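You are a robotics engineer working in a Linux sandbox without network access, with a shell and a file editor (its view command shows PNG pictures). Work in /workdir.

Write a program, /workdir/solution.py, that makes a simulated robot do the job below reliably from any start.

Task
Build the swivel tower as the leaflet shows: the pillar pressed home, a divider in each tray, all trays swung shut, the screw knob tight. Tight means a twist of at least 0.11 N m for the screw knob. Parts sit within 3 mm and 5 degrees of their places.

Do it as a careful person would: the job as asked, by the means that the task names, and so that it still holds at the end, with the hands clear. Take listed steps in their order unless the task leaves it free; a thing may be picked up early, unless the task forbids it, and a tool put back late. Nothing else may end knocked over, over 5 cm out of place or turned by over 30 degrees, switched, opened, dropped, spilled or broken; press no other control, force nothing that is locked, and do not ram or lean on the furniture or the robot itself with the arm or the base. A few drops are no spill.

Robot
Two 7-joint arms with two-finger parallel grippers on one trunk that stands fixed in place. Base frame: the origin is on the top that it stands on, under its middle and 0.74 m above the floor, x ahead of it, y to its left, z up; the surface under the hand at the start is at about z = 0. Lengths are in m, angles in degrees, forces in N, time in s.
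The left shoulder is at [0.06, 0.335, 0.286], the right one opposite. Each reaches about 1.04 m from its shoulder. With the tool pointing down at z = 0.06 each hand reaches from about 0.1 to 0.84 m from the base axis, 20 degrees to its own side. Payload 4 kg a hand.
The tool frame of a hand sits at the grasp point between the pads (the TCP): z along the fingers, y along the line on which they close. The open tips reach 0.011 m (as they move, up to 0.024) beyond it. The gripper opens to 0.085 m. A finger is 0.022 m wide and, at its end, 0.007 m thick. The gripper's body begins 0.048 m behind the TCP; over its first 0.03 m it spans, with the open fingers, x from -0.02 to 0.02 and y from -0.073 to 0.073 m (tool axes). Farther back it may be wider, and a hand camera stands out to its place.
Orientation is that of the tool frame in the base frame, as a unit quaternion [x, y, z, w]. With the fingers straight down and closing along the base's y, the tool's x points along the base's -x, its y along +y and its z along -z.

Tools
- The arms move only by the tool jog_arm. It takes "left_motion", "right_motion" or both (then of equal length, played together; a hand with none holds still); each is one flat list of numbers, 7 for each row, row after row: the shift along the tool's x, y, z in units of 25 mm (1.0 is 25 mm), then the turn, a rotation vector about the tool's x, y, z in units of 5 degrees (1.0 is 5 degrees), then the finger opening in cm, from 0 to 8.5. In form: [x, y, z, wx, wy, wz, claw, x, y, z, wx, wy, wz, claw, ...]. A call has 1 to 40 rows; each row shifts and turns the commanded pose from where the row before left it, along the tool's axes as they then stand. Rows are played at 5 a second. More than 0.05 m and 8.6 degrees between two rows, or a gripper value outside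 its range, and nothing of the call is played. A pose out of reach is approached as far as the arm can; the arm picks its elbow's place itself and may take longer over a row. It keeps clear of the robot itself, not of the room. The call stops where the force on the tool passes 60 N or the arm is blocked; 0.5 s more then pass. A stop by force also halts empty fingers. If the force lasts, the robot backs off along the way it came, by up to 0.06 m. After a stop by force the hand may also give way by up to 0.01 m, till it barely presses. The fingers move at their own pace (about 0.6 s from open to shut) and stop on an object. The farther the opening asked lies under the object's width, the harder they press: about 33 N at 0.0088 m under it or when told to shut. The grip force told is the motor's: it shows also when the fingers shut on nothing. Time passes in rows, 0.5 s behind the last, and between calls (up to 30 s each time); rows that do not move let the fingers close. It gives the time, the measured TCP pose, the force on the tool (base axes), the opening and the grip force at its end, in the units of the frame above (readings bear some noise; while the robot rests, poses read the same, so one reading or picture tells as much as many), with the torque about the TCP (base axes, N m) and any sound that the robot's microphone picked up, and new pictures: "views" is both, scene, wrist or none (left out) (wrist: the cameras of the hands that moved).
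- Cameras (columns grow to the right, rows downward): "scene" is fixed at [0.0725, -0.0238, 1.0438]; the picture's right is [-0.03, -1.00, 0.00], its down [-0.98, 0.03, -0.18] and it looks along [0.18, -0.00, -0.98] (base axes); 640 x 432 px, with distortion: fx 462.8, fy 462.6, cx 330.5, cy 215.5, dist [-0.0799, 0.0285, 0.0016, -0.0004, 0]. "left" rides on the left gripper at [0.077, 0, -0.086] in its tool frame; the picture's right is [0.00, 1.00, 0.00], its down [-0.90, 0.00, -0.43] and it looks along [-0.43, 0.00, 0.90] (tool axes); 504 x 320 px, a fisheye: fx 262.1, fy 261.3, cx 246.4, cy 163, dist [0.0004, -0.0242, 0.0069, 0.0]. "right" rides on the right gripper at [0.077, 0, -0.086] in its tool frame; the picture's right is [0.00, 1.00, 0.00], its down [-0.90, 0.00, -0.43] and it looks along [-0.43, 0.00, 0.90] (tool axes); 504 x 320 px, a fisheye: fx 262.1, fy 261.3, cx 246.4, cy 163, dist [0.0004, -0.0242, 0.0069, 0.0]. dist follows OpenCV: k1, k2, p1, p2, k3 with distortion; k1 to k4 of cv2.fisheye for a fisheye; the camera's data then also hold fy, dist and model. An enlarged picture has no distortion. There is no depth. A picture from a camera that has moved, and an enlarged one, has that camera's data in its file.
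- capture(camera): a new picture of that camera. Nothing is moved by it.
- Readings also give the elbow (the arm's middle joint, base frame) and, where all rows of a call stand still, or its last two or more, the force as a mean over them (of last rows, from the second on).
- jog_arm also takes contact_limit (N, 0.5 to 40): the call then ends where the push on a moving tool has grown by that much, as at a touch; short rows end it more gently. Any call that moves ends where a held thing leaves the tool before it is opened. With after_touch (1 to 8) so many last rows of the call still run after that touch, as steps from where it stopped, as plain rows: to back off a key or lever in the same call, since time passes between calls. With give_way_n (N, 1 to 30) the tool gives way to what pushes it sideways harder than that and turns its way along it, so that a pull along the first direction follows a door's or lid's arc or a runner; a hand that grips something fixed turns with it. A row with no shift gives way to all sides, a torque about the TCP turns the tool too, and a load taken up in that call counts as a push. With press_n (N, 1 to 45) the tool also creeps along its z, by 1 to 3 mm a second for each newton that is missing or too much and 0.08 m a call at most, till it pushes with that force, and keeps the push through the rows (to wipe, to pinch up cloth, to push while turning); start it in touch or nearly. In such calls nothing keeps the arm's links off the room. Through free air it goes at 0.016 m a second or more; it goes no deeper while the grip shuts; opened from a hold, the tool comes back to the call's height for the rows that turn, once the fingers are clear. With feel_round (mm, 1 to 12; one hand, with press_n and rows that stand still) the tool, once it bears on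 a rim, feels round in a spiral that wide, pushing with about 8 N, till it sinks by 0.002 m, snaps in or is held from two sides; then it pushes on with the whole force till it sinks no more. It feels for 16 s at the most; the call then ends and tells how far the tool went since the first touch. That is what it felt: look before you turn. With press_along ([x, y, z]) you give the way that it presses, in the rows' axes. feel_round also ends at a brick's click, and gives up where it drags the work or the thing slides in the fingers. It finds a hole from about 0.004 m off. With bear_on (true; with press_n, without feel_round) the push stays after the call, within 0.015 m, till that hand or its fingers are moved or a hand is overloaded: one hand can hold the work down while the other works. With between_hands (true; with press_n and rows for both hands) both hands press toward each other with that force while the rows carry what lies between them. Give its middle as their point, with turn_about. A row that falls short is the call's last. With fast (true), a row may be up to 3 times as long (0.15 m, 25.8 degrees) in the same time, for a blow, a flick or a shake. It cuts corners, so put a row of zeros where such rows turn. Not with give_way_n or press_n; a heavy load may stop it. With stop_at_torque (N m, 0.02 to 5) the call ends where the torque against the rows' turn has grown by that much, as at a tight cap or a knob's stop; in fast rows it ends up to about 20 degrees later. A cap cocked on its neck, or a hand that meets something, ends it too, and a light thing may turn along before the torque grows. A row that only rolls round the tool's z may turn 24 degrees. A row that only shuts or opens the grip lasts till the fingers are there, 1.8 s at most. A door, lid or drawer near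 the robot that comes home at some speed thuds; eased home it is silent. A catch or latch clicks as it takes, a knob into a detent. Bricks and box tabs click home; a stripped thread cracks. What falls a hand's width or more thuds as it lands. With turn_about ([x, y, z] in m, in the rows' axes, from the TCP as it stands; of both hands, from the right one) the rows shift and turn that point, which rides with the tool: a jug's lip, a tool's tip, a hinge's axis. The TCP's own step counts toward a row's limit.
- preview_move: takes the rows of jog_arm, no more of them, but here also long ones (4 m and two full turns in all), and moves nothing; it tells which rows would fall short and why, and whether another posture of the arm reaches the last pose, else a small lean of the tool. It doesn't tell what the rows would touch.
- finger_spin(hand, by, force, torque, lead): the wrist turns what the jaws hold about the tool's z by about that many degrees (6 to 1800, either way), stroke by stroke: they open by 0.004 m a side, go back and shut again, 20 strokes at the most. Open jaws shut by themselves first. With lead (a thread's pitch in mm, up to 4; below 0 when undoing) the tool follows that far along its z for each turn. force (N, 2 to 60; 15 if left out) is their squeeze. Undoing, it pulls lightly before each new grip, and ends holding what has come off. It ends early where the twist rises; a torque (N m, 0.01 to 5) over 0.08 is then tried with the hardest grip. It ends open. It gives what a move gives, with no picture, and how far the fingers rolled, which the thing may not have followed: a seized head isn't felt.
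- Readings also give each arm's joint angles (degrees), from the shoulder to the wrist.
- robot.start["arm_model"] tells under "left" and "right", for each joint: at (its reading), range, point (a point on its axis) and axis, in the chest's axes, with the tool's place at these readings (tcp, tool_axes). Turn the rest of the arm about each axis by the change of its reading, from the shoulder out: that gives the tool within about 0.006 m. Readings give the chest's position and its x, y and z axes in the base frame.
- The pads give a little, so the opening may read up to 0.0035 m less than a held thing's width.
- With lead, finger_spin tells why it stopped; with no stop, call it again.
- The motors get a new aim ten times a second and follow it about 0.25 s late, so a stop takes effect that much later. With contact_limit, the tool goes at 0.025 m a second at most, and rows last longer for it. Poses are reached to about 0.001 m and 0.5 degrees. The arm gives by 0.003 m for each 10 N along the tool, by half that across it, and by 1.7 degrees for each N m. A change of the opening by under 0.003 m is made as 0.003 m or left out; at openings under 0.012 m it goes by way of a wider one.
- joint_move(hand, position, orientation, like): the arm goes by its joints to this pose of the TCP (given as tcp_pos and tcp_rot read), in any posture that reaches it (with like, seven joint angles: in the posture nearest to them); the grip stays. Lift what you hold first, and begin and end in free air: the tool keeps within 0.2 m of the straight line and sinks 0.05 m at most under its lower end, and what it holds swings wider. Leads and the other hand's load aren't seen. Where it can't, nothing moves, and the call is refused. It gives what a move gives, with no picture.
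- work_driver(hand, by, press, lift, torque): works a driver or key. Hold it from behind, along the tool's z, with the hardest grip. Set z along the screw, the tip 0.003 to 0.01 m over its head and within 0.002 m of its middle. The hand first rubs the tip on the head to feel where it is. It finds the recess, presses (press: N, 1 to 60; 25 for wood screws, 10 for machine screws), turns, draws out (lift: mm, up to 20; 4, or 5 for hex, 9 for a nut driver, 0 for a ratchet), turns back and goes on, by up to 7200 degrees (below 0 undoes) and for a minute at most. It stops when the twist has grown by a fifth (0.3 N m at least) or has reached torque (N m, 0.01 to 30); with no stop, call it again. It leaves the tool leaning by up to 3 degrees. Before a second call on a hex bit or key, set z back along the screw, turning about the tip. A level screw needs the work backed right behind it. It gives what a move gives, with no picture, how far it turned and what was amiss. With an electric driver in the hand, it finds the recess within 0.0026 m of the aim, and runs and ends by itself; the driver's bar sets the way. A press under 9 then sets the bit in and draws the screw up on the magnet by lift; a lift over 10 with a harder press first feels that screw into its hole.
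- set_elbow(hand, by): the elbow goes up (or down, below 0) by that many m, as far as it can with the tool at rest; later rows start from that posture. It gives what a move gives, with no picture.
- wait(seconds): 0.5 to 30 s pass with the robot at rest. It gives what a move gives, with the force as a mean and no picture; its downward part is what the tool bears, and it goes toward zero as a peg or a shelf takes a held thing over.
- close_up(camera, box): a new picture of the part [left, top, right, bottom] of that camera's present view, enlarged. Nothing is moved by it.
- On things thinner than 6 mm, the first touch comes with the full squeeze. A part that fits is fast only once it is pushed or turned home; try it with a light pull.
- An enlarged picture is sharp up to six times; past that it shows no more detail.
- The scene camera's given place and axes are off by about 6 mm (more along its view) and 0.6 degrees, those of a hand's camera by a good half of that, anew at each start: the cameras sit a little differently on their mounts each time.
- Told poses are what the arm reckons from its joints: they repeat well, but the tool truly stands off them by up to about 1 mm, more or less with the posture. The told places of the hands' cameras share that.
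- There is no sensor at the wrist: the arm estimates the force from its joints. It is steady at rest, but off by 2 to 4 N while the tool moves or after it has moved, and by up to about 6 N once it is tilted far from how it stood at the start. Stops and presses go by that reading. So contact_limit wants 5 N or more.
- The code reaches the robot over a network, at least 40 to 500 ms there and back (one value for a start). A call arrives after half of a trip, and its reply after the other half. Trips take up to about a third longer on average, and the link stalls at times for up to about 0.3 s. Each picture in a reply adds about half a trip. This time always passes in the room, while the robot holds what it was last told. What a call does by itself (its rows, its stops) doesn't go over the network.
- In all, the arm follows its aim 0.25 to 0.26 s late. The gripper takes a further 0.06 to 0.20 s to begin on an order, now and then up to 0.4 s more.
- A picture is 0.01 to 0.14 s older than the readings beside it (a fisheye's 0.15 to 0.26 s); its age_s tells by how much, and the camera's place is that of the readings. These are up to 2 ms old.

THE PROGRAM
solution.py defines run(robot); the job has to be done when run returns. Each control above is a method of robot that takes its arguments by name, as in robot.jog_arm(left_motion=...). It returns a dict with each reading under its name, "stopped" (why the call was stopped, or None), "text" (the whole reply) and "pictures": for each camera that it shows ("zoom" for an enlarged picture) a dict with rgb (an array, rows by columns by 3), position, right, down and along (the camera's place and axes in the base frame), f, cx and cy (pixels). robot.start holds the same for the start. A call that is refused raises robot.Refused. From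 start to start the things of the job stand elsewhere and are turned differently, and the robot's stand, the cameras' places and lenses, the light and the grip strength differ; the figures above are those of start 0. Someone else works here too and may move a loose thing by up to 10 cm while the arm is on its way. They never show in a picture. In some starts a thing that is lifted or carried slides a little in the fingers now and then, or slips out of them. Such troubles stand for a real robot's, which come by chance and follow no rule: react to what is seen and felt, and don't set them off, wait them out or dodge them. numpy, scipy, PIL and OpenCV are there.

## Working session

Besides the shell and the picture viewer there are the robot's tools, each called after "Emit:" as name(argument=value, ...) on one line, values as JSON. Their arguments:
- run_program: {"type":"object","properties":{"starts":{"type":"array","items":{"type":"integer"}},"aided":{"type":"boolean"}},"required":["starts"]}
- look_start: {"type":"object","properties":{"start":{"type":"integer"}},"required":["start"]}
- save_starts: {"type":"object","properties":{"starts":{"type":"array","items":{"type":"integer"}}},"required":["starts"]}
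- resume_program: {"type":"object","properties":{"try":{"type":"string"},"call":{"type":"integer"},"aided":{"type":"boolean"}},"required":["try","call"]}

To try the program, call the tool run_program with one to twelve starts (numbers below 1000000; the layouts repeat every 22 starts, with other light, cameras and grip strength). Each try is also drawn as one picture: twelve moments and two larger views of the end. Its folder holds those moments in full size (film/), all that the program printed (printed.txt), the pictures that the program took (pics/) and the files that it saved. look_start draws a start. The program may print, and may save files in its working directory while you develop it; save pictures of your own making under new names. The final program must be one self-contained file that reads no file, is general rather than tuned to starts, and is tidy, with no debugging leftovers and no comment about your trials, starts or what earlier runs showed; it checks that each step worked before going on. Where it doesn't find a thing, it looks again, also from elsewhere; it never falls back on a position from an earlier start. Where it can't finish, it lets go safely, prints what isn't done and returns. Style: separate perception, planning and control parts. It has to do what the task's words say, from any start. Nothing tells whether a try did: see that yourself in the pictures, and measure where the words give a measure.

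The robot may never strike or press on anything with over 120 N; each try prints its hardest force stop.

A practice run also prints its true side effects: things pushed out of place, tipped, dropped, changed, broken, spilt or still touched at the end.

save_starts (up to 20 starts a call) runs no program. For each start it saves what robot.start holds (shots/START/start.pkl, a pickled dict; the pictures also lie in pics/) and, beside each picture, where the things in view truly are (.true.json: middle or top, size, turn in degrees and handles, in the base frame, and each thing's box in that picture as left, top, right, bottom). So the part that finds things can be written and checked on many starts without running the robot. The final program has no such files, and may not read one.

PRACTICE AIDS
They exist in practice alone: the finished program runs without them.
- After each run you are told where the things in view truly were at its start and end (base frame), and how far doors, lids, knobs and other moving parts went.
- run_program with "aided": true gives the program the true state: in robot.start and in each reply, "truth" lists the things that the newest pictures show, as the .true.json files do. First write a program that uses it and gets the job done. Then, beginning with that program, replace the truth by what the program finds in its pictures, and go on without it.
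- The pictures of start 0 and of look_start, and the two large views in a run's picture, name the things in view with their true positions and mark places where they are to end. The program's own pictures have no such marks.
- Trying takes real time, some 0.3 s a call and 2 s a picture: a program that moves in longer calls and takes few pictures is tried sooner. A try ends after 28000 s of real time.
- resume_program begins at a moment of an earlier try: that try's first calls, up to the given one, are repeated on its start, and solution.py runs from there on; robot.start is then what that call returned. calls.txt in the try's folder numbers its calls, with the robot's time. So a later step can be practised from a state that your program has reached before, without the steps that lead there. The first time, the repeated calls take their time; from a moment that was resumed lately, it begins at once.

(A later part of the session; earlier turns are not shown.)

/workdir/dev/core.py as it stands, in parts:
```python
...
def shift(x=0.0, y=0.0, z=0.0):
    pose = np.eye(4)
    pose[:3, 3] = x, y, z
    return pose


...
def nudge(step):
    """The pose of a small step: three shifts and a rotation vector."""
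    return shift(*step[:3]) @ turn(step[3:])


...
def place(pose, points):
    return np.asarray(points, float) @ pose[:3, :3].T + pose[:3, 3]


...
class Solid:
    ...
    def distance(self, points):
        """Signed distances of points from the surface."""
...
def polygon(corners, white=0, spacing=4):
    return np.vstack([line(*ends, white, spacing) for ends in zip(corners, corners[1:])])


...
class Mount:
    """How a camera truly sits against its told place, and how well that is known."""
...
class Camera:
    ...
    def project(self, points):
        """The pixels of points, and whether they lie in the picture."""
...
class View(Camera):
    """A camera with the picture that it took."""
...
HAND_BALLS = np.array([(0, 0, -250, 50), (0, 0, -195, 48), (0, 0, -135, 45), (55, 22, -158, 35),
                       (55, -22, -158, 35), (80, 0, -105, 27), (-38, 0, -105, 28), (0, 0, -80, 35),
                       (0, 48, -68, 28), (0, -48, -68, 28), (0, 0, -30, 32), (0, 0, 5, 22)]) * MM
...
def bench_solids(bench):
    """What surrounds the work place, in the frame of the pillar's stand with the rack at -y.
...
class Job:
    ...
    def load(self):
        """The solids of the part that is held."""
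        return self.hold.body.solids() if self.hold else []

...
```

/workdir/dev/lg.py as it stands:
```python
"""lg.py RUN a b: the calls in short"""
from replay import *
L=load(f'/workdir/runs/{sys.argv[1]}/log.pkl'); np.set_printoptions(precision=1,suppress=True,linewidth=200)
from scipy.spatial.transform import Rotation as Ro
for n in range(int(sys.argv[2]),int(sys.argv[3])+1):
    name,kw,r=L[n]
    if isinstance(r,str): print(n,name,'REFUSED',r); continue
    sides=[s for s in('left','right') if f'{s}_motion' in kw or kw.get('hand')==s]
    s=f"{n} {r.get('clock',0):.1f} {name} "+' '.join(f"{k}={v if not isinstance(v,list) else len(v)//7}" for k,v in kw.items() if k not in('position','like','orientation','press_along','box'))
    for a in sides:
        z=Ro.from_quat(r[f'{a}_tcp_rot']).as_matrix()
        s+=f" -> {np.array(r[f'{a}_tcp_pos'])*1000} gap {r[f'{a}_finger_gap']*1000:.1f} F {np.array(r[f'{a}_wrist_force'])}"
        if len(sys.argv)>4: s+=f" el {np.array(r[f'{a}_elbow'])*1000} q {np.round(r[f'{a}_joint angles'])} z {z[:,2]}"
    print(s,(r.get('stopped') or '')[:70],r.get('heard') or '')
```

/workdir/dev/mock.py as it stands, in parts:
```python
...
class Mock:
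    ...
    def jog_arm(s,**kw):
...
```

View /workdir/dev/v.png

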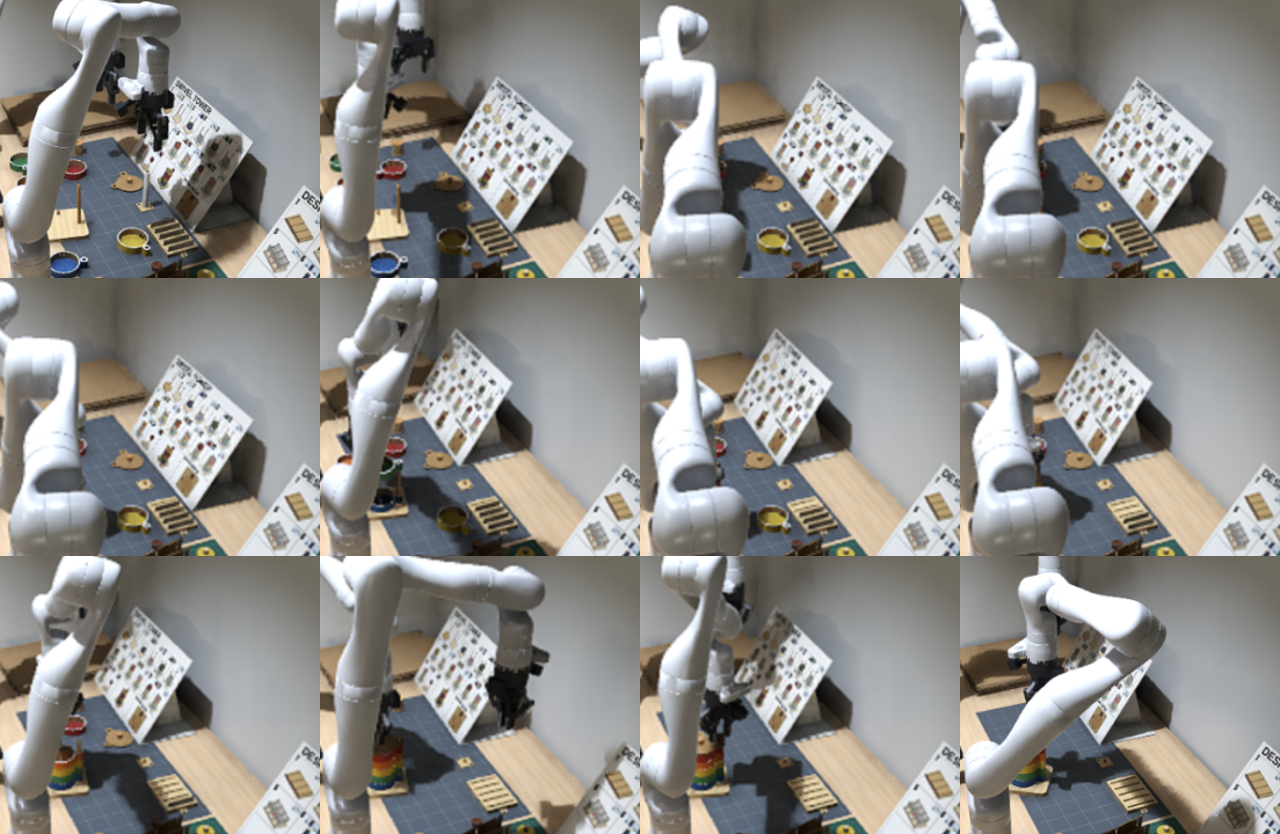

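```bash
cd /workdir/dev; OMP_NUM_THREADS=1 python3 lg.py 027_start62 66 96 q | cut -c1-230
```

```text
66 133.1 jog_arm left_motion=5 contact_limit=7 -> [ 209.5 -105.7   64.5] gap 3.2 F [-0.6 -0.7  0.4] el [ 96.9  22.  569.9] q [84. 47. 15. 86. -3. 62. 31.] z [ 0.1  0.3 -1. ] stopped in row 3 (left hand): the force on the tool chan
67 135.5 jog_arm left_motion=9 contact_limit=7 -> [ 210.  -105.7   54.4] gap 3.2 F [-0.6 -2.7  0.6] el [101.1  19.2 566.9] q [84. 48. 14. 87. -4. 61. 30.] z [ 0.   0.3 -1. ]  
68 0.0 close_up camera=left  
69 138.0 jog_arm left_motion=4 contact_limit=7 -> [ 210.2 -101.3   53.7] gap 3.2 F [-2.5 -2.3  1.1] el [100.2  22.  569.9] q [84. 47. 14. 88. -3. 60. 32.] z [ 0.1  0.3 -1. ]  
70 139.2 jog_arm left_motion=1 -> [ 210.1 -101.4   53.9] gap 11.9 F [-2.5 -2.4  1. ] el [100.2  22.  569.9] q [84. 47. 14. 88. -3. 60. 32.] z [ 0.1  0.3 -1. ]  
71 140.7 jog_arm left_motion=4 -> [ 210.2 -101.4   84.2] gap 11.9 F [-1.5 -2.2 -0.4] el [ 98.1  36.  584.9] q [84. 44. 14. 87. -2. 63. 32.] z [ 0.1  0.3 -1. ]  
72 142.2 jog_arm left_motion=4 -> [ 210.4 -101.9  197.5] gap 11.9 F [-4.  -1.4 -0.9] el [ 90.   83.1 625.1] q [84. 36. 15. 79. -1. 79. 32.] z [ 0.1  0.3 -1. ]  
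73 0.0 close_up camera=left  
74 147.4 jog_arm left_motion=12 -> [440.4 330.7 319. ] gap 11.9 F [-3.1 -1.9  0.7] el [140.  272.8 695. ] q [ 40.  13.  51.  94. -10.  78.  38.] z [-0. -0. -1.]  
75 149.0 jog_arm left_motion=2 -> [440.4 330.3 319.1] gap 11.9 F [-3.3 -2.2  0.4] el [139.  272.8 694.9] q [ 40.  13.  51.  94. -10.  78.  38.] z [-0. -0. -1.]  
76 157.6 jog_arm right_motion=40 -> [354.9 235.7 184.4] gap 18.4 F [ 0.1 -0.5 -1.9] el [268.  -63.1 536. ] q [  53.   54.  -26.   48.   21.   82. -119.] z [-0.  0. -1.]  
77 159.4 jog_arm right_motion=6 -> [229.9 296.9  95.3] gap 18.4 F [-0.1 -0.4 -0.8] el [220.8  -5.1 499.1] q [  64.   60.  -27.   53.   24.   72. -121.] z [-0.  0. -1.]  
78 0.0 close_up camera=right  
79 161.3 jog_arm right_motion=2 -> [226.6 297.   56.5] gap 18.4 F [-0.4  0.1  0.9] el [222.9   4.9 482. ] q [  65.   63.  -26.   54.   25.   68. -121.] z [-0. -0. -1.]  
80 162.9 jog_arm right_motion=5 contact_limit=7 -> [226.5 297.2  35.1] gap 18.4 F [-0.2 -1.1  0.8] el [228.1   9.1 471.1] q [  65.   64.  -27.   55.   26.   66. -122.] z [-0. -0. -1.]  
81 164.2 jog_arm right_motion=1 -> [226.4 297.   34.8] gap 4.0 F [ 0.  -1.3  0.7] el [228.1   9.1 471.1] q [  65.   64.  -27.   55.   26.   66. -122.] z [-0. -0. -1.]  
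82 165.6 jog_arm right_motion=4 contact_limit=7 -> [226.5 296.6  51.4] gap 4.0 F [-0.4 -0.4 -2. ] el [226.1   5.  478.8] q [  65.   63.  -27.   55.   26.   67. -121.] z [-0. -0. -1.]  
83 166.8 jog_arm right_motion=3 -> [226.4 296.8  81.1] gap 4.0 F [-0.3 -0.5 -2.1] el [222.   -0.8 491.9] q [  65.   61.  -27.   53.   25.   71. -121.] z [-0. -0. -1.]  
84 171.1 jog_arm right_motion=14 -> [ 191.6 -113.1  210.7] gap 4.0 F [ 0.9 -0.1 -0.7] el [ 105.1 -353.1  704.1] q [-15.   8. -78. 125.   9.  54. -19.] z [-0. -0. -1.]  
85 0.0 capture camera=right  
86 173.4 jog_arm right_motion=5 -> [184.9 -59.1 196. ] gap 4.0 F [0.8 0.8 0. ] el [ 183.  -315.   687.8] q [ 11.  18. -66. 120.  20.  54. -38.] z [-0. -0. -1.]  
87 0.0 close_up camera=right  
88 175.4 jog_arm right_motion=2 -> [182.6 -66.6 190.6] gap 4.0 F [-0.4  0.8 -0.4] el [ 184. -318.  688.] q [ 10.  18. -67. 122.  21.  53. -34.] z [-0. -0. -1.]  
89 178.1 jog_arm right_motion=10 contact_limit=7 -> [182.2 -66.3 161.5] gap 4.0 F [-0.1  0.3  0.9] el [ 209. -301.  678.] q [ 14.  22. -64. 125.  26.  48. -39.] z [-0. -0. -1.]  
90 0.0 close_up camera=right  
91 183.2 jog_arm right_motion=18 contact_limit=7 -> [182.1 -67.   74.4] gap 4.0 F [ 0.  -1.3  1.5] el [ 249.1 -226.   647.1] q [ 31.  31. -45. 132.  43.  32. -55.] z [-0. -0. -1.]  
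92 184.8 jog_arm right_motion=5 contact_limit=7 -> [185.1 -60.2  74.7] gap 4.0 F [-0.7  0.  -1.1] el [ 246.8 -222.   647.1] q [ 32.  32. -44. 131.  42.  32. -58.] z [-0. -0. -1.]  
93 186.4 jog_arm right_motion=1 -> [185.1 -60.3  74.7] gap 14.0 F [-0.7 -0.1 -1. ] el [ 246.8 -222.   647.1] q [ 32.  32. -44. 131.  42.  32. -58.] z [-0. -0. -1.]  
94 187.8 jog_arm right_motion=4 -> [184.8 -60.4 104.8] gap 14.0 F [-0.7 -0.1 -3.8] el [ 237.9 -251.   659.1] q [ 26.  28. -51. 129.  36.  38. -53.] z [-0.  0. -1.]  
95 189.3 jog_arm right_motion=4 -> [184.6 -60.2 197.7] gap 14.0 F [-0.4  0.5 -0.8] el [ 183.1 -317.   687.9] q [ 10.  18. -66. 120.  20.  54. -37.] z [-0.  0. -1.]  
96 0.0 close_up camera=right  
```

```bash
cd /workdir/dev; cat > pa.py <<'E'
from replay import *
import core as C
np.set_printoptions(precision=1,suppress=True,linewidth=200)
run,n=sys.argv[1],int(sys.argv[2])
L=load(f'/workdir/runs/{run}/log.pkl')
name,kw,r=L[n]; a='left' if 'left_motion' in kw else 'right'
p=next(x[2] for x in L[n-1::-1] if isinstance(x[2],dict) and f'{a}_tcp_pos' in x[2])
T=C.shift(*p[f'{a}_tcp_pos']); T[:3,:3]=C.Rotation.from_quat(p[f'{a}_tcp_rot']).as_matrix()
B=C.bench_solids(C.shift(float(sys.argv[3]),float(sys.argv[4])))
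for row in np.array(kw[f'{a}_motion']).reshape(-1,7):
    T=T@C.nudge(np.r_[row[:3]*.025,np.radians(row[3:6]*5)])
    c=C.place(T,C.HAND_BALLS[:,:3])
    print(T[:3,3]*1000,T[:3,0],row[6],[int(1000*(s.distance(c)-C.HAND_BALLS[:,3]).min()) for s in B[:3]])
print(r['text'][:600])
E
OMP_NUM_THREADS=1 python3 pa.py 027_start62 76 0.475 -0.08; python3 - <<'E'
import json,glob
for s in range(20):
    for f in glob.glob(f'/workdir/shots/{s}/pics/*scene*.true.json'):
        d=json.load(open(f)); d=d if isinstance(d,list) else d.get('things',d)
        pil=[t for t in d if 'pillar' in t['name']]
        for t in d:
            if 'leaflet' in t['name']: print(s,{k:v for k,v in t.items() if k!='box'},pil and pil[0].get('middle'))
E
```

```text
[   6.2 -830.8  314.1] [-0.8  0.5  0. ] 1.8000000000000003 [796, 588, 312]
[  41.5 -836.7  310.6] [-0.9  0.5  0. ] 1.8000000000000003 [778, 556, 287]
[  77.3 -840.1  307.2] [-0.9  0.4  0. ] 1.8000000000000003 [758, 524, 262]
[ 113.5 -840.9  303.7] [-0.9  0.3  0. ] 1.8000000000000003 [737, 493, 240]
[ 149.9 -839.2  300.3] [-1.   0.3  0. ] 1.8000000000000003 [715, 461, 220]
[ 186.3 -834.9  296.9] [-1.   0.2  0. ] 1.8000000000000003 [691, 430, 204]
[ 222.6 -827.9  293.4] [-1.   0.1  0. ] 1.8000000000000003 [667, 398, 193]
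[ 258.5 -818.3  290. ] [-1.   0.1  0. ] 1.8000000000000003 [641, 367, 186]
[ 293.9 -806.1  286.7] [-1. -0.  0.] 1.8000000000000003 [614, 337, 181]
[ 328.5 -791.2  283.3] [-1.  -0.1  0. ] 1.8000000000000003 [586, 307, 176]
[ 362.2 -773.9  279.9] [-1.  -0.2  0. ] 1.8000000000000003 [556, 277, 172]
[ 394.8 -754.1  276.6] [-1.  -0.2  0. ] 1.8000000000000003 [526, 249, 169]
[ 426.1 -731.8  273.3] [-1.  -0.3  0. ] 1.8000000000000003 [494, 222, 166]
[ 455.9 -707.3  270. ] [-0.9 -0.4  0. ] 1.8000000000000003 [462, 196, 162]
[ 484.1 -680.5  266.7] [-0.9 -0.4 -0. ] 1.8000000000000003 [428, 171, 159]
[ 510.4 -651.5  263.4] [-0.9 -0.5 -0. ] 1.8000000000000003 [394, 148, 156]
[ 534.8 -620.6  260.1] [-0.8 -0.6 -0. ] 1.8000000000000003 [359, 126, 153]
[ 557.1 -587.8  256.9] [-0.8 -0.6 -0. ] 1.8000000000000003 [321, 106, 151]
[ 577.1 -553.2  253.6] [-0.7 -0.7 -0. ] 1.8000000000000003 [281, 88, 151]
[ 594.8 -517.1  250.4] [-0.7 -0.7 -0. ] 1.8000000000000003 [241, 72, 153]
[ 609.9 -479.6  247.2] [-0.6 -0.8 -0. ] 1.8000000000000003 [201, 58, 156]
[ 622.4 -440.9  244. ] [-0.5 -0.8 -0. ] 1.8000000000000003 [163, 46, 159]
[ 632.1 -401.1  240.8] [-0.5 -0.9 -0. ] 1.8000000000000003 [127, 39, 161]
[ 639.  -360.4  237.7] [-0.4 -0.9 -0. ] 1.8000000000000003 [92, 48, 162]
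[ 643.1 -319.1  234.5] [-0.4 -0.9 -0. ] 1.8000000000000003 [54, 79, 169]
[ 644.2 -277.4  231.3] [-0.3 -1.  -0. ] 1.8000000000000003 [25, 119, 182]
[ 642.3 -235.3  228.2] [-0.2 -1.  -0. ] 1.8000000000000003 [19, 140, 201]
[ 637.4 -193.3  225.1] [-0.1 -1.  -0. ] 1.8000000000000003 [21, 169, 225]
[ 629.5 -151.5  221.9] [-0.1 -1.  -0. ] 1.8000000000000003 [25, 203, 252]
[ 618.5 -110.   218.8] [ 0. -1. -0.] 1.8000000000000003 [32, 240, 282]
[604.6 -69.2 215.7] [ 0.1 -1.  -0. ] 1.8000000000000003 [41, 279, 308]
[587.6 -29.2 212.6] [ 0.2 -1.  -0. ] 1.8000000000000003 [54, 320, 332]
[567.7   9.7 209.5] [ 0.2 -1.  -0. ] 1.8000000000000003 [69, 360, 358]
[545.   47.4 206.3] [ 0.3 -1.  -0. ] 1.8000000000000003 [86, 401, 386]
[519.4  83.5 203.2] [ 0.4 -0.9 -0. ] 1.8000000000000003 [105, 442, 415]
[491.2 118.  200.1] [ 0.4 -0.9 -0. ] 1.8000000000000003 [126, 483, 445]
[460.4 150.6 197. ] [ 0.5 -0.9 -0. ] 1.8000000000000003 [149, 523, 475]
[427.1 181.1 193.9] [ 0.6 -0.8 -0. ] 1.8000000000000003 [174, 562, 505]
[391.6 209.4 190.8] [ 0.6 -0.8 -0. ] 1.8000000000000003 [203, 600, 533]
[353.8 235.2 187.6] [ 0.7 -0.7 -0. ] 1.8000000000000003 [236, 637, 559]
clock: 157.6
left_tcp_pos: [0.4404, 0.3303, 0.3191]
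left_tcp_rot: [0.975, -0.222, -0.001, 0.001]
left_wrist_force: [-3.5, -2.2, 0.5]
left_ft_torque: [0.19, -0.35, -0.01]
left_finger_gap: 0.0119
left_grasp_force: 0.0
left_joint angles: [40.2, 12.7, 50.8, 94.1, -10.1, 78.1, 37.7]
left_elbow: [0.139, 0.2728, 0.6949]
right_tcp_pos: [0.3549, 0.2357, 0.1844]
right_tcp_rot: [0.919, -0.395, -0.001, 0.0]
right_wrist_force: [0.1, -0.5, -1.9]
right_ft_torque: [-0.04, -0.01, -0.04]
right_finger_gap: 0.0184
right_grasp_force: 0.1
right_joint angles: [53.1, 53.9, -26.4, 47.8, 21.2, 82.0, -119.0]
right_elbow
0 {'name': 'leaflet', 'centre': [0.639, -0.09, 0.133], 'size': [0.42, 0.193, 0.265], 'yaw': -90.0, 'tilt': 0, 'foot_top_z': [0.0, 0.265]} None
1 {'name': 'leaflet', 'centre': [0.636, -0.09, 0.133], 'size': [0.42, 0.193, 0.265], 'yaw': -88.0, 'tilt': 0, 'foot_top_z': [0.0, 0.265]} None
2 {'name': 'leaflet', 'centre': [0.645, 0.028, 0.133], 'size': [0.42, 0.193, 0.265], 'yaw': -90.0, 'tilt': 0, 'foot_top_z': [0.0, 0.265]} None
5 {'name': 'leaflet', 'centre': [0.639, 0.01, 0.133], 'size': [0.42, 0.193, 0.265], 'yaw': -90.0, 'tilt': 0, 'foot_top_z': [0.0, 0.265]} None
10 {'name': 'leaflet', 'centre': [0.585, -0.055, 0.133], 'size': [0.42, 0.193, 0.265], 'yaw': -89.0, 'tilt': 0, 'foot_top_z': [0.0, 0.265]} None
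12 {'name': 'leaflet', 'centre': [0.642, -0.084, 0.133], 'size': [0.42, 0.193, 0.265], 'yaw': -90.0, 'tilt': 0, 'foot_top_z': [0.0, 0.265]} None
14 {'name': 'leaflet', 'centre': [0.639, -0.09, 0.133], 'size': [0.42, 0.193, 0.265], 'yaw': -90.0, 'tilt': 0, 'foot_top_z': [0.0, 0.265]} None
18 {'name': 'leaflet', 'centre': [0.64, -0.028, 0.133], 'size': [0.42, 0.193, 0.265], 'yaw': -91.0, 'tilt': 0, 'foot_top_z': [0.0, 0.265]} None
```

```bash
cd /workdir/dev; OMP_NUM_THREADS=1 python3 - <<'E'
from replay import *
L=load('/workdir/runs/027_start62/log.pkl')
rows=L[76][1]['right_motion']
open('/workdir/solution.py','w').write(f'''import numpy as np
from PIL import Image
ROWS=np.array({rows}).reshape(-1,7)
def run(robot):
    for a,b in [(0,22),(22,24),(24,25),(25,26),(26,27),(27,28),(28,30),(30,32),(32,35)]:
        r=robot.jog_arm(right_motion=ROWS[a:b].ravel().tolist(),views="both")
        lf=[(t["centre"],t["yaw"]) for t in r.get("truth",[]) if "leaflet" in t["name"]] if isinstance(r.get("truth"),list) else str(r.get("truth"))[:300]
        print(b,r["right_tcp_pos"],r["right_wrist_force"],r["right_elbow"],lf)
''')
E
head -c 300 ../solution.py; sed -n 76,78p ../runs/027_start62/calls.txt | cut -c1-200
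```

```text
import numpy as np
from PIL import Image
ROWS=np.array([-1.2990168243431732, 0.5762114461455381, 0.13429623063799356, 1.4668837686240062e-05, -1.0377653857720704e-05, -0.8565277364236689, 1.8000000000000003, -1.3094409329176049, 0.5754167276708788, 0.1343031869439537, 1.540284699766057e-05, -9.2532576 157.6 s jog_arm
77 159.4 s jog_arm
78 159.6 s close_up
```

Emit:
resume_program(try="027_start62", call=75, aided=true)

```text
start 62: the program ran to its end; ended at 164 s after 9 calls; force stops 0; side effects: brown bundle was pushed out of place; tower leaflet is still touched; picture: runs/028_start62/film.png
truly, at the start (base frame, m): tower foot middle [0.224, -0.081, 0.076], turned -102.0 degrees; blue round tray middle [0.176, -0.239, 0.012], turned -101.0 degrees; white divider middle [0.48, -0.183, 0.018], turned 0.0 degrees; green round tray middle [0.203, 0.257, 0.012], turned 175.0 degrees; white divider middle [0.48, -0.209, 0.018], turned 0.0 degrees; yellow round tray middle [0.375, -0.221, 0.012], turned -160.0 degrees; white divider middle [0.48, -0.235, 0.018], turned 0.0 degrees; orange round tray middle [0.187, 0.119, 0.012], turned 173.0 degrees; white divider middle [0.48, -0.261, 0.018], turned 0.0 degrees; red round tray middle [0.336, 0.16, 0.012], turned 102.0 degrees; white divider middle [0.48, -0.287, 0.018], turned 0.0 degrees; tower lid middle [0.472, 0.051, 0.012], turned -3.0 degrees; white pillar middle [0.475, -0.08, 0.068], turned -90.0 degrees; screw knob middle [0.388, -0.328, 0.011], turned -80.0 degrees; jute twine reel middle [0.395, 0.265, 0.022], turned -90.0 degrees; leaflet middle [0.64, -0.028, 0.133], turned -91.0 degrees
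truly, at the end (base frame, m): tower foot middle [0.224, -0.081, 0.076], turned -103.0 degrees; blue round tray middle [0.22, -0.087, 0.027], turned -102.0 degrees; white divider middle [0.214, -0.085, 0.028], turned 77.0 degrees; green round tray middle [0.203, 0.257, 0.012], turned 175.0 degrees; white divider middle [0.48, -0.209, 0.018], turned 0.0 degrees; yellow round tray middle [0.375, -0.221, 0.012], turned -160.0 degrees; white divider middle [0.48, -0.235, 0.018], turned 0.0 degrees; orange round tray middle [0.187, 0.119, 0.012], turned 173.0 degrees; white divider middle [0.48, -0.261, 0.018], turned 0.0 degrees; red round tray middle [0.336, 0.16, 0.012], turned 102.0 degrees; white divider middle [0.48, -0.287, 0.018], turned 0.0 degrees; tower lid middle [0.43, 0.065, 0.012], turned 22.0 degrees; white pillar middle [0.224, -0.037, 0.08], turned -58.0 degrees; screw knob middle [0.388, -0.328, 0.011], turned -80.0 degrees; leaflet middle [0.583, 0.224, 0.137], turned -89.0 degrees; jute twine reel middle [0.395, 0.265, 0.022], turned -90.0 degrees
22 [0.6222, -0.4407, 0.2419] [0.2, 0.3, 0.3] [0.317, -0.4141, 0.608] [([0.638, -0.65, 0.133], -90.0)]
24 [0.6393, -0.3613, 0.2349] [0.1, -1.0, -0.8] [0.3331, -0.3851, 0.602] []
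25 [0.643, -0.3197, 0.232] [0.8, -0.5, -1.4] [0.3391, -0.3658, 0.5989] []
26 [0.6442, -0.278, 0.2281] [0.4, -0.7, -1.2] [0.345, -0.3472, 0.595] [([0.64, -0.028, 0.133], -91.0)]
27 [0.6425, -0.2364, 0.2259] [0.5, -3.4, 0.2] [0.3478, -0.328, 0.593] [([0.64, -0.017, 0.133], -91.0)]
28 [0.6377, -0.1937, 0.2226] [-0.9, -1.5, -0.8] [0.3519, -0.3112, 0.588] [([0.636, 0.026, 0.133], -90.0)]
30 [0.619, -0.1101, 0.2164] [-0.1, -1.9, -1.3] [0.354, -0.267, 0.581] [([0.624, 0.112, 0.133], -91.0)]
32 [0.5884, -0.0306, 0.2094] [0.2, 0.2, 0.5] [0.3511, -0.2281, 0.5731] [([0.606, 0.195, 0.133], -94.0)]
35 [0.5804, 0.0061, 0.2185] [-2.0, -7.1, 1.2] [0.3299, -0.175, 0.569] [([0.582, 0.225, 0.137], -90.0)]
```

```bash
cd /workdir/dev; cat > lf.py <<'E'
from replay import *
import core as C
L=load('/workdir/runs/027_start62/log.pkl')
ims=[]
pics=[L[0][2]['pictures'][s] for s in ('left','right')]+[p for x in L[1:12] if isinstance(x[2],dict) for p in (x[2].get('pictures') or {}).values()]
for p in pics[:8]:
    v=C.View(p,C.Mount()); im=cv2.resize(p['rgb'],None,fx=1.25,fy=1.25).copy()
    for dx,col in ((0.134,(255,0,0)),(0.193,(0,0,255))):
        x0=0.64-0.0965
        pts=C.polygon([(x0*1000,-238,0),((x0+dx)*1000,-238,265),((x0+dx)*1000,182,265),(x0*1000,182,0),(x0*1000,-238,0)],spacing=8)[:,:3]
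        px,ok=v.project(pts)
        for q in px[ok]*1.25: cv2.circle(im,tuple(int(a) for a in q),1,col,-1)
    ims.append(im)
M=np.vstack([np.hstack(ims[i:i+2]) for i in range(2,8,2)])
cv2.imwrite('v.png',M[...,::-1])
E
OMP_NUM_THREADS=1 python3 lf.py
```

```text
Traceback (most recent call last):
  File "/workdir/dev/lf.py", line 7, in <module>
    v=C.View(p,C.Mount()); im=cv2.resize(p['rgb'],None,fx=1.25,fy=1.25).copy()
  File "/workdir/dev/core.py", line 567, in __init__
    self.colours = np.dstack([rgb, rgb.min(2)])
                                   ~~~~~~~^^^
numpy.exceptions.AxisError: axis 2 is out of bounds for array of dimension 2
```

View /workdir/dev/v.png

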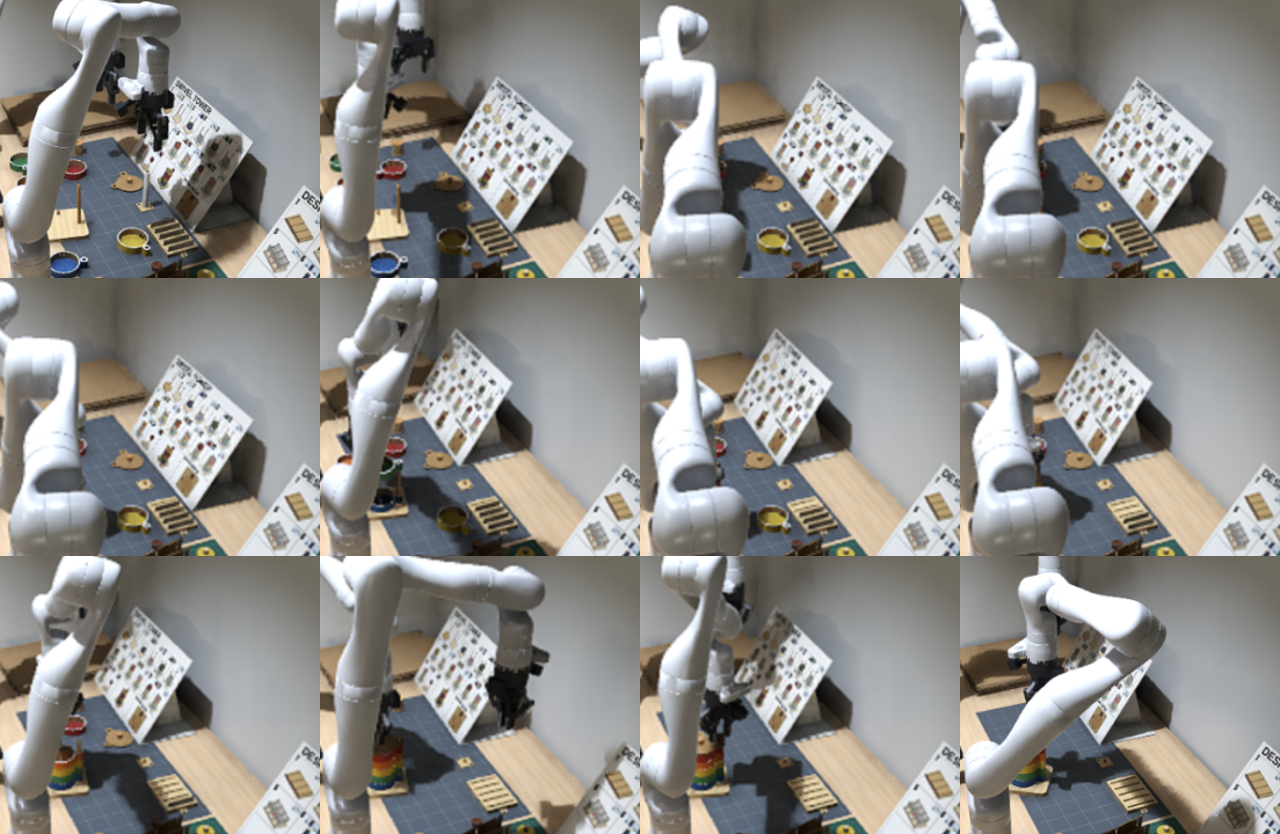

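```bash
cd /workdir/dev; sed -i 's/    v=C.View(p,C.Mount())/    p=dict(p,rgb=cv2.imdecode(p["rgb"],cv2.IMREAD_COLOR)); v=C.View(p,C.Mount())/' lf.py; OMP_NUM_THREADS=1 python3 lf.py
```

```text
(no output)
```

View /workdir/dev/v.png

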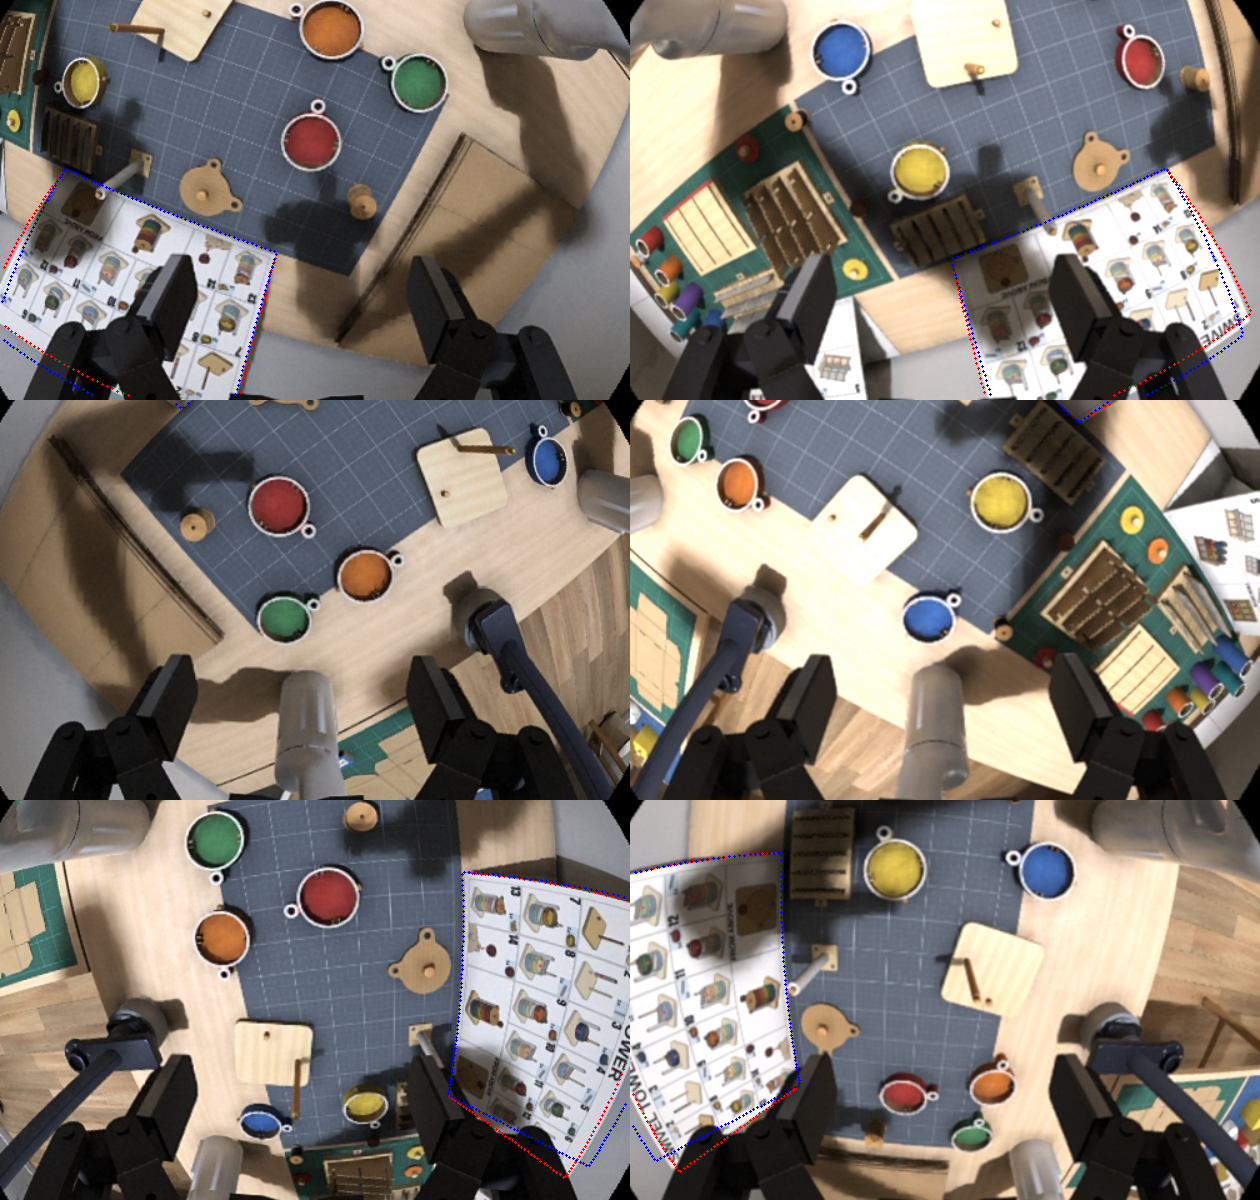

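```bash
cd /workdir/dev; OMP_NUM_THREADS=1 python3 lg.py 027_start28 345 373 | cut -c1-200; OMP_NUM_THREADS=1 python3 lg.py 027_start26 272 300 | cut -c1-200; cat exp_knob.py | head -60
```

```text
345 0.0 close_up camera=left  
346 640.1 jog_arm left_motion=2 -> [355.9  -3.2  52.9] gap 44.1 F [0.2 1.  0.5]  
347 641.7 jog_arm left_motion=5 contact_limit=7 -> [355.2  -2.3  30.2] gap 44.1 F [0.2 1.4 1.8]  
348 642.9 jog_arm left_motion=1 -> [355.2  -2.5  31.3] gap 28.1 F [-0.4  1.2  0.4]  
349 644.2 jog_arm left_motion=4 contact_limit=7 -> [355.4  -1.8  47.3] gap 28.1 F [-0.7  0.9 -1.5]  
350 645.4 jog_arm left_motion=3 -> [355.1  -2.1  76.9] gap 28.1 F [ 0.6  0.6 -0.9]  
351 649.1 jog_arm left_motion=14 -> [388.1 223.3 208.7] gap 28.1 F [ 0.7 -0.2 -0.4]  
352 0.0 capture camera=left  
353 650.8 jog_arm left_motion=4 -> [353.3 244.6 193.5] gap 28.1 F [-0.4  1.6  1.2]  
354 0.0 close_up camera=left  
355 652.1 jog_arm left_motion=2 -> [352.5 246.6 187.7] gap 28.1 F [-0.5  0.1  1.1]  
356 653.6 jog_arm left_motion=5 contact_limit=7 -> [353.5 246.4 179.9] gap 28.1 F [0.4 0.9 2.8]  
357 660.0 jog_arm left_motion=27 press_n=6 stop_at_torque=0.4 -> [355.9 242.1 179.3] gap 28.1 F [4.1 2.6 3.1]  
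358 661.4 jog_arm left_motion=1 -> [356.  242.1 179.2] gap 37.1 F [ 0.7  2.  -0.6]  
359 662.7 jog_arm left_motion=4 -> [353.3 242.6 207.2] gap 37.1 F [-0.1  1.2 -0.9]  
360 663.7 jog_arm left_motion=2 -> [353.8 242.1 227. ] gap 37.1 F [-0.6  1.1 -0.8]  
361 0.0 close_up camera=left  
362 668.3 jog_arm left_motion=18 -> [356.9 241.6 209. ] gap 44.1 F [0.7 0.9 0.7]  
363 669.2 jog_arm left_motion=2 -> [356.2 241.2 185.5] gap 44.1 F [0.3 1.1 0.9]  
364 671.8 jog_arm left_motion=8 -> [357.1 240.9 185.7] gap 44.1 F [-0.5  1.8  0.9]  
365 672.7 jog_arm left_motion=2 -> [357.2 241.9 179.4] gap 44.1 F [0.5 0.1 0.6]  
366 673.7 jog_arm left_motion=2 -> [357.4 241.9 179.5] gap 44.1 F [0.7 0.4 0.7]  
367 674.8 jog_arm left_motion=1 -> [358.1 240.9 179.6] gap 28.1 F [-0.5  0.1  1. ]  
368 676.6 jog_arm left_motion=6 press_n=12 -> [358.4 241.  178.4] gap 28.1 F [-1.2 -0.7 11. ]  
369 684.1 jog_arm left_motion=33 press_n=12 stop_at_torque=0.4 -> [360.3 242.2 170.3] gap 27.5 F [ 2.4  4.  11.1]  
370 0.0 capture camera=left  
371 686.1 jog_arm left_motion=1 -> [360.3 242.4 170.2] gap 39.7 F [0.7 1.  1.2]  
372 687.1 jog_arm left_motion=2 -> [357.7 241.5 174.7] gap 39.7 F [ 1.2  0.4 -1.5]  
373 688.2 jog_arm left_motion=3 -> [358.  241.1 258.5] gap 39.7 F [ 1.1  0.7 -0.4]  
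272 428.8 jog_arm left_motion=2 -> [ 254.8 -112.5  184.9] gap 44.4 F [-1.  -0.5 -1.5]  
273 431.2 jog_arm left_motion=8 -> [ 254.7 -112.5  184.4] gap 44.4 F [-1.3  1.5 -0.6]  
274 432.2 jog_arm left_motion=2 -> [ 254.9 -112.7  179.9] gap 44.4 F [-2.3  0.2 -0.5]  
275 433.8 jog_arm left_motion=1 -> [ 254.7 -112.5  180.1] gap 27.2 F [-3.4  2.5  0.3]  
276 435.6 jog_arm left_motion=6 press_n=12 -> [ 255.7 -112.2  179.9] gap 27.2 F [-4.6  4.6 11.6]  
277 448.8 jog_arm left_motion=33 press_n=12 stop_at_torque=0.4 -> [ 256.7 -112.7  178.6] gap 27.2 F [ 0.3  3.4 12.3]  
278 0.0 capture camera=left  
279 450.5 jog_arm left_motion=1 -> [ 256.7 -112.6  178.6] gap 40.4 F [-1.3 -0.2  0.9]  
280 451.4 jog_arm left_motion=2 -> [ 255.2 -112.6  180.1] gap 40.4 F [-0.9  1.8 -0.4]  
281 456.0 jog_arm left_motion=14 -> [ 255.2 -112.7  180. ] gap 40.4 F [-1.3  0.9 -0.7]  
282 456.9 jog_arm left_motion=2 -> [ 256.7 -113.4  178.9] gap 40.4 F [-0.2  1.3  0. ]  
283 457.9 jog_arm left_motion=1 -> [ 256.5 -113.4  179.1] gap 27.6 F [-0.7  1.8  0.2]  
284 459.6 jog_arm left_motion=6 press_n=12 -> [ 257.1 -113.4  179. ] gap 27.6 F [-2.2  3.8 12.1]  
285 469.9 jog_arm left_motion=33 press_n=12 stop_at_torque=0.4 -> [ 258.2 -113.   177. ] gap 27.2 F [ 0.9  5.1 11. ]  
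286 0.0 capture camera=left  
287 471.8 jog_arm left_motion=1 -> [ 258.1 -113.   176.9] gap 40.4 F [ 0.8  2.2 -1.1]  
288 472.7 jog_arm left_motion=2 -> [ 256.6 -113.3  179.4] gap 40.4 F [ 0.1 -0.1 -1. ]  
289 477.3 jog_arm left_motion=14 -> [ 256.5 -113.3  178.8] gap 40.4 F [-1.8  1.1  0.3]  
290 478.2 jog_arm left_motion=2 -> [ 257.2 -113.4  178.1] gap 40.4 F [0.  0.4 0.6]  
291 479.2 jog_arm left_motion=2 -> [ 258.3 -114.2  177.9] gap 40.4 F [-1.1  0.5  0.4]  
292 480.3 jog_arm left_motion=1 -> [ 258.  -113.9  177.9] gap 27.6 F [-1.7  2.4 -0.5]  
293 482.1 jog_arm left_motion=6 press_n=12 -> [ 258.9 -114.1  177.9] gap 27.6 F [-3.2  4.7 11.5]  
294 489.6 jog_arm left_motion=33 press_n=12 stop_at_torque=0.4 -> [ 259.7 -113.7  176.2] gap 27.2 F [-2.3  5.1 12.3]  
295 0.0 capture camera=left  
296 491.6 jog_arm left_motion=1 -> [ 259.7 -113.6  176.2] gap 40.4 F [-1.8  0.1 -0.4]  
297 492.6 jog_arm left_motion=2 -> [ 258.1 -113.7  178.5] gap 40.4 F [-2.7  0.3 -1.3]  
298 497.1 jog_arm left_motion=14 -> [ 258.4 -113.5  178.4] gap 40.4 F [-1.8 -0.2 -1.1]  
299 498.0 jog_arm left_motion=2 -> [ 260.8 -114.2  177.2] gap 40.4 F [-1.   0.4 -1. ]  
300 499.1 jog_arm left_motion=1 -> [ 260.6 -114.   177.2] gap 27.6 F [-1.4  1.9 -0.8]  


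def run(robot):
    log = _load('/workdir/runs/011_start0/log.pkl')
    class R:
        start = log[0][2]
        def __getattr__(s, n): return getattr(robot, n)
    arm = Arm(R(), 'left'); arm.read(log[285][2]); arm.aim = arm.pose; arm.claw = 0.044
    def show(tag, r):
        T = {t['name']: t for t in r.get('truth', [])}
        k, f = T.get('screw knob'), T.get('tower foot')
        print(tag, f"t{r['clock']:.1f}", (arm.pose[:3, 3] / MM).round(1).tolist(), round(yaw_of(arm.pose)), f"q3 {np.degrees(arm.joints[2]):.0f} q7 {np.degrees(arm.joints[6]):.0f} g{arm.gap/MM:.1f}", 'F', r['left_wrist_force'], 'Tz', r['left_ft_torque'][2], (r['stopped'] or '')[:90], r.get('heard', ''),
              k and ((np.array(k['centre']) / MM).round().astype(int).tolist(), k['yaw'], k['tilt']), f and f['yaw'])
    def roll(a, step=23, **kw):
        n = int(np.ceil(abs(a) / step))
        return arm.play([arm.aim @ turn_z(a * (k + 1) / n) for k in range(n)], **kw)
    axis = shift(0.2485, -0.012)
    def at(z, yaw): return axis @ shift(z=z) @ turn_z(yaw) @ DOWN
    y0 = yaw_of(arm.pose @ DOWN)
    arm.move(at(0.21, y0))
    q7 = np.degrees(arm.joints[6])
    r, _ = roll(-(q7 + 100)); show('wound', r)
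    y0 = yaw_of(arm.aim @ DOWN)
    for stroke in range(3):
        arm.move(at(0.1755, y0), 0.01)
        arm.claw = 0; r, _ = arm.play([arm.aim]); show('grip', r)
        r, _ = arm.play([arm.aim] * 8, press_n=12); show('press', r)
        for k in range(12):
            r, _ = arm.play([arm.aim @ turn_z(7), arm.aim @ turn_z(14)] + [arm.aim @ turn_z(20)] * 3, press_n=12); show('turn', r)
        arm.claw = 0.044; r, _ = arm.play([arm.aim]); show('open', r)
        arm.aim = arm.pose
        r, _ = roll(-240); show('back', r); arm.aim = arm.pose
```

```bash
cd /workdir/dev; cat > kn.py <<'E'
"""kn.py RUN...: grip force and torque in the knob strokes"""
from replay import *
np.set_printoptions(precision=2,suppress=True,linewidth=200)
for run in sys.argv[1:]:
    L=load(f'/workdir/runs/{run}/log.pkl'); G=[];S=[];T=[];gap=[]
    for n,(name,kw,r) in enumerate(L):
        if name=='jog_arm' and kw.get('press_n')==12 and 'stop_at_torque' in kw and not isinstance(r,str):
            a='left' if 'left_motion' in kw else 'right'
            p=next(x[2] for x in L[n-1::-1] if isinstance(x[2],dict) and f'{a}_tcp_pos' in x[2])
            G.append(r[f'{a}_grasp_force']); gap.append(r[f'{a}_finger_gap']); T.append(r[f'{a}_ft_torque'][2]); S.append((p[f'{a}_tcp_pos'][2]-r[f'{a}_tcp_pos'][2])*1000)
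    if G: print(run,a[0],'grip',round(np.median(G),1),'gap',round(1000*np.median(gap),1),'sunk',np.round(S[:7],1),'Tz',np.array(T[-8:]))
E
OMP_NUM_THREADS=1 python3 kn.py $(cd ../runs; ls -d 024_* 027_*)
```

```text
024_start22 l grip 24.8 gap 27.2 sunk [1.8 0.8 2.1 2.  2.2 2.4 2.8] Tz [0.04 0.11 0.21 0.13 0.17 0.26 0.17 0.45]
024_start23 l grip 37.8 gap 27.4 sunk [0.6 0.7 1.5 1.1 1.  0.5 1.1] Tz [-0.12  0.08  0.11 -0.04  0.16  0.32 -0.08  0.31]
024_start24 r grip 38.9 gap 28.0 sunk [0.9 1.6 1.1 0.7 1.  1.1 0.8] Tz [-0.11 -0.22  0.02 -0.18 -0.14  0.09  0.06  0.1 ]
024_start25 r grip 21.7 gap 27.2 sunk [4.5 1.2 2.6 2.6 1.3 2.8 3.1] Tz [ 0.02 -0.12  0.04 -0.08  0.07  0.08  0.07  0.23]
024_start33 r grip 37.6 gap 27.5 sunk [1.2 1.2 1.7 1.  0.7 1.2 0.9] Tz [0.04 0.09 0.13 0.17 0.06 0.22 0.27 0.28]
024_start36 l grip 30.9 gap 27.2 sunk [0.9 2.1 2.8 2.3 2.7 2.7 2.3] Tz [ 0.1   0.08  0.19 -0.16  0.19  0.29  0.28  0.1 ]
024_start37 r grip 23.8 gap 26.9 sunk [13.3  1.   2.4  1.6  1.9  1.6  1.6] Tz [-0.31 -0.3  -0.39 -0.23 -0.25 -0.09 -0.16 -0.25]
024_start39 r grip 32.8 gap 27.3 sunk [1.9 2.4 2.6 2.1 1.8 1.5 1. ] Tz [-0.12 -0.28  0.02  0.1  -0.18  0.15  0.1   0.37]
024_start40 r grip 24.0 gap 27.3 sunk [0.8 1.8 2.  0.6 2.9 2.2 1.1] Tz [-0.17  0.29  0.02  0.3   0.19  0.08  0.25 -0.02]
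024_start41 r grip 31.7 gap 27.2 sunk [3.1 2.9 2.6 2.5 2.3 2.5 2.6] Tz [ 0.04 -0.11 -0.01  0.08  0.16  0.38  0.04  0.26]
027_start26 l grip 39.9 gap 27.2 sunk [1.3 2.  1.7 2.3 1.7 1.1 0.9] Tz [ 0.1   0.09  0.01 -0.1  -0.04  0.15  0.13  0.35]
027_start28 l grip 21.8 gap 27.5 sunk [8.1] Tz [0.16]
027_start29 l grip 43.7 gap 27.3 sunk [1.3 0.8 1.  1.2 1.6 1.2 1.3] Tz [ 0.13 -0.01  0.11  0.03  0.09  0.12  0.2   0.54]
027_start30 l grip 28.7 gap 27.2 sunk [0.9 1.3 2.2 2.6 2.2 2.  2. ] Tz [-0.1   0.    0.   -0.01  0.18  0.22  0.08  0.16]
027_start31 l grip 35.7 gap 27.7 sunk [1.3 1.3 1.4 1.6 1.6 1.2 1.2] Tz [-0.03 -0.07  0.02 -0.03  0.08  0.28  0.25 -0.07]
027_start32 l grip 32.8 gap 27.3 sunk [2.9 2.1 1.  2.  2.3 2.4 2.5] Tz [-0.11  0.03  0.01  0.08 -0.02  0.13  0.38  0.19]
027_start57 l grip 32.8 gap 27.1 sunk [0.6 0.7 0.8 0.9 1.1 0.9 0.9] Tz [0.12 0.08 0.11 0.17 0.22 0.53 0.22 0.19]
027_start60 r grip 28.8 gap 27.3 sunk [2.1 2.3 1.  2.6 3.3 1.6 1.6] Tz [-0.1   0.08 -0.15 -0.15  0.03  0.1   0.22  0.26]
027_start62 r grip 34.8 gap 27.4 sunk [2.  1.  1.1 1.  1.2 0.6 2.2] Tz [ 0.   -0.03 -0.01 -0.18 -0.02  0.05  0.28  0.5 ]
027_start63 r grip 43.8 gap 27.6 sunk [1.7 0.8 1.  1.4 1.9 1.6 1.2] Tz [ 0.08 -0.03  0.02  0.06  0.27  0.14  0.32  0.35]
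```

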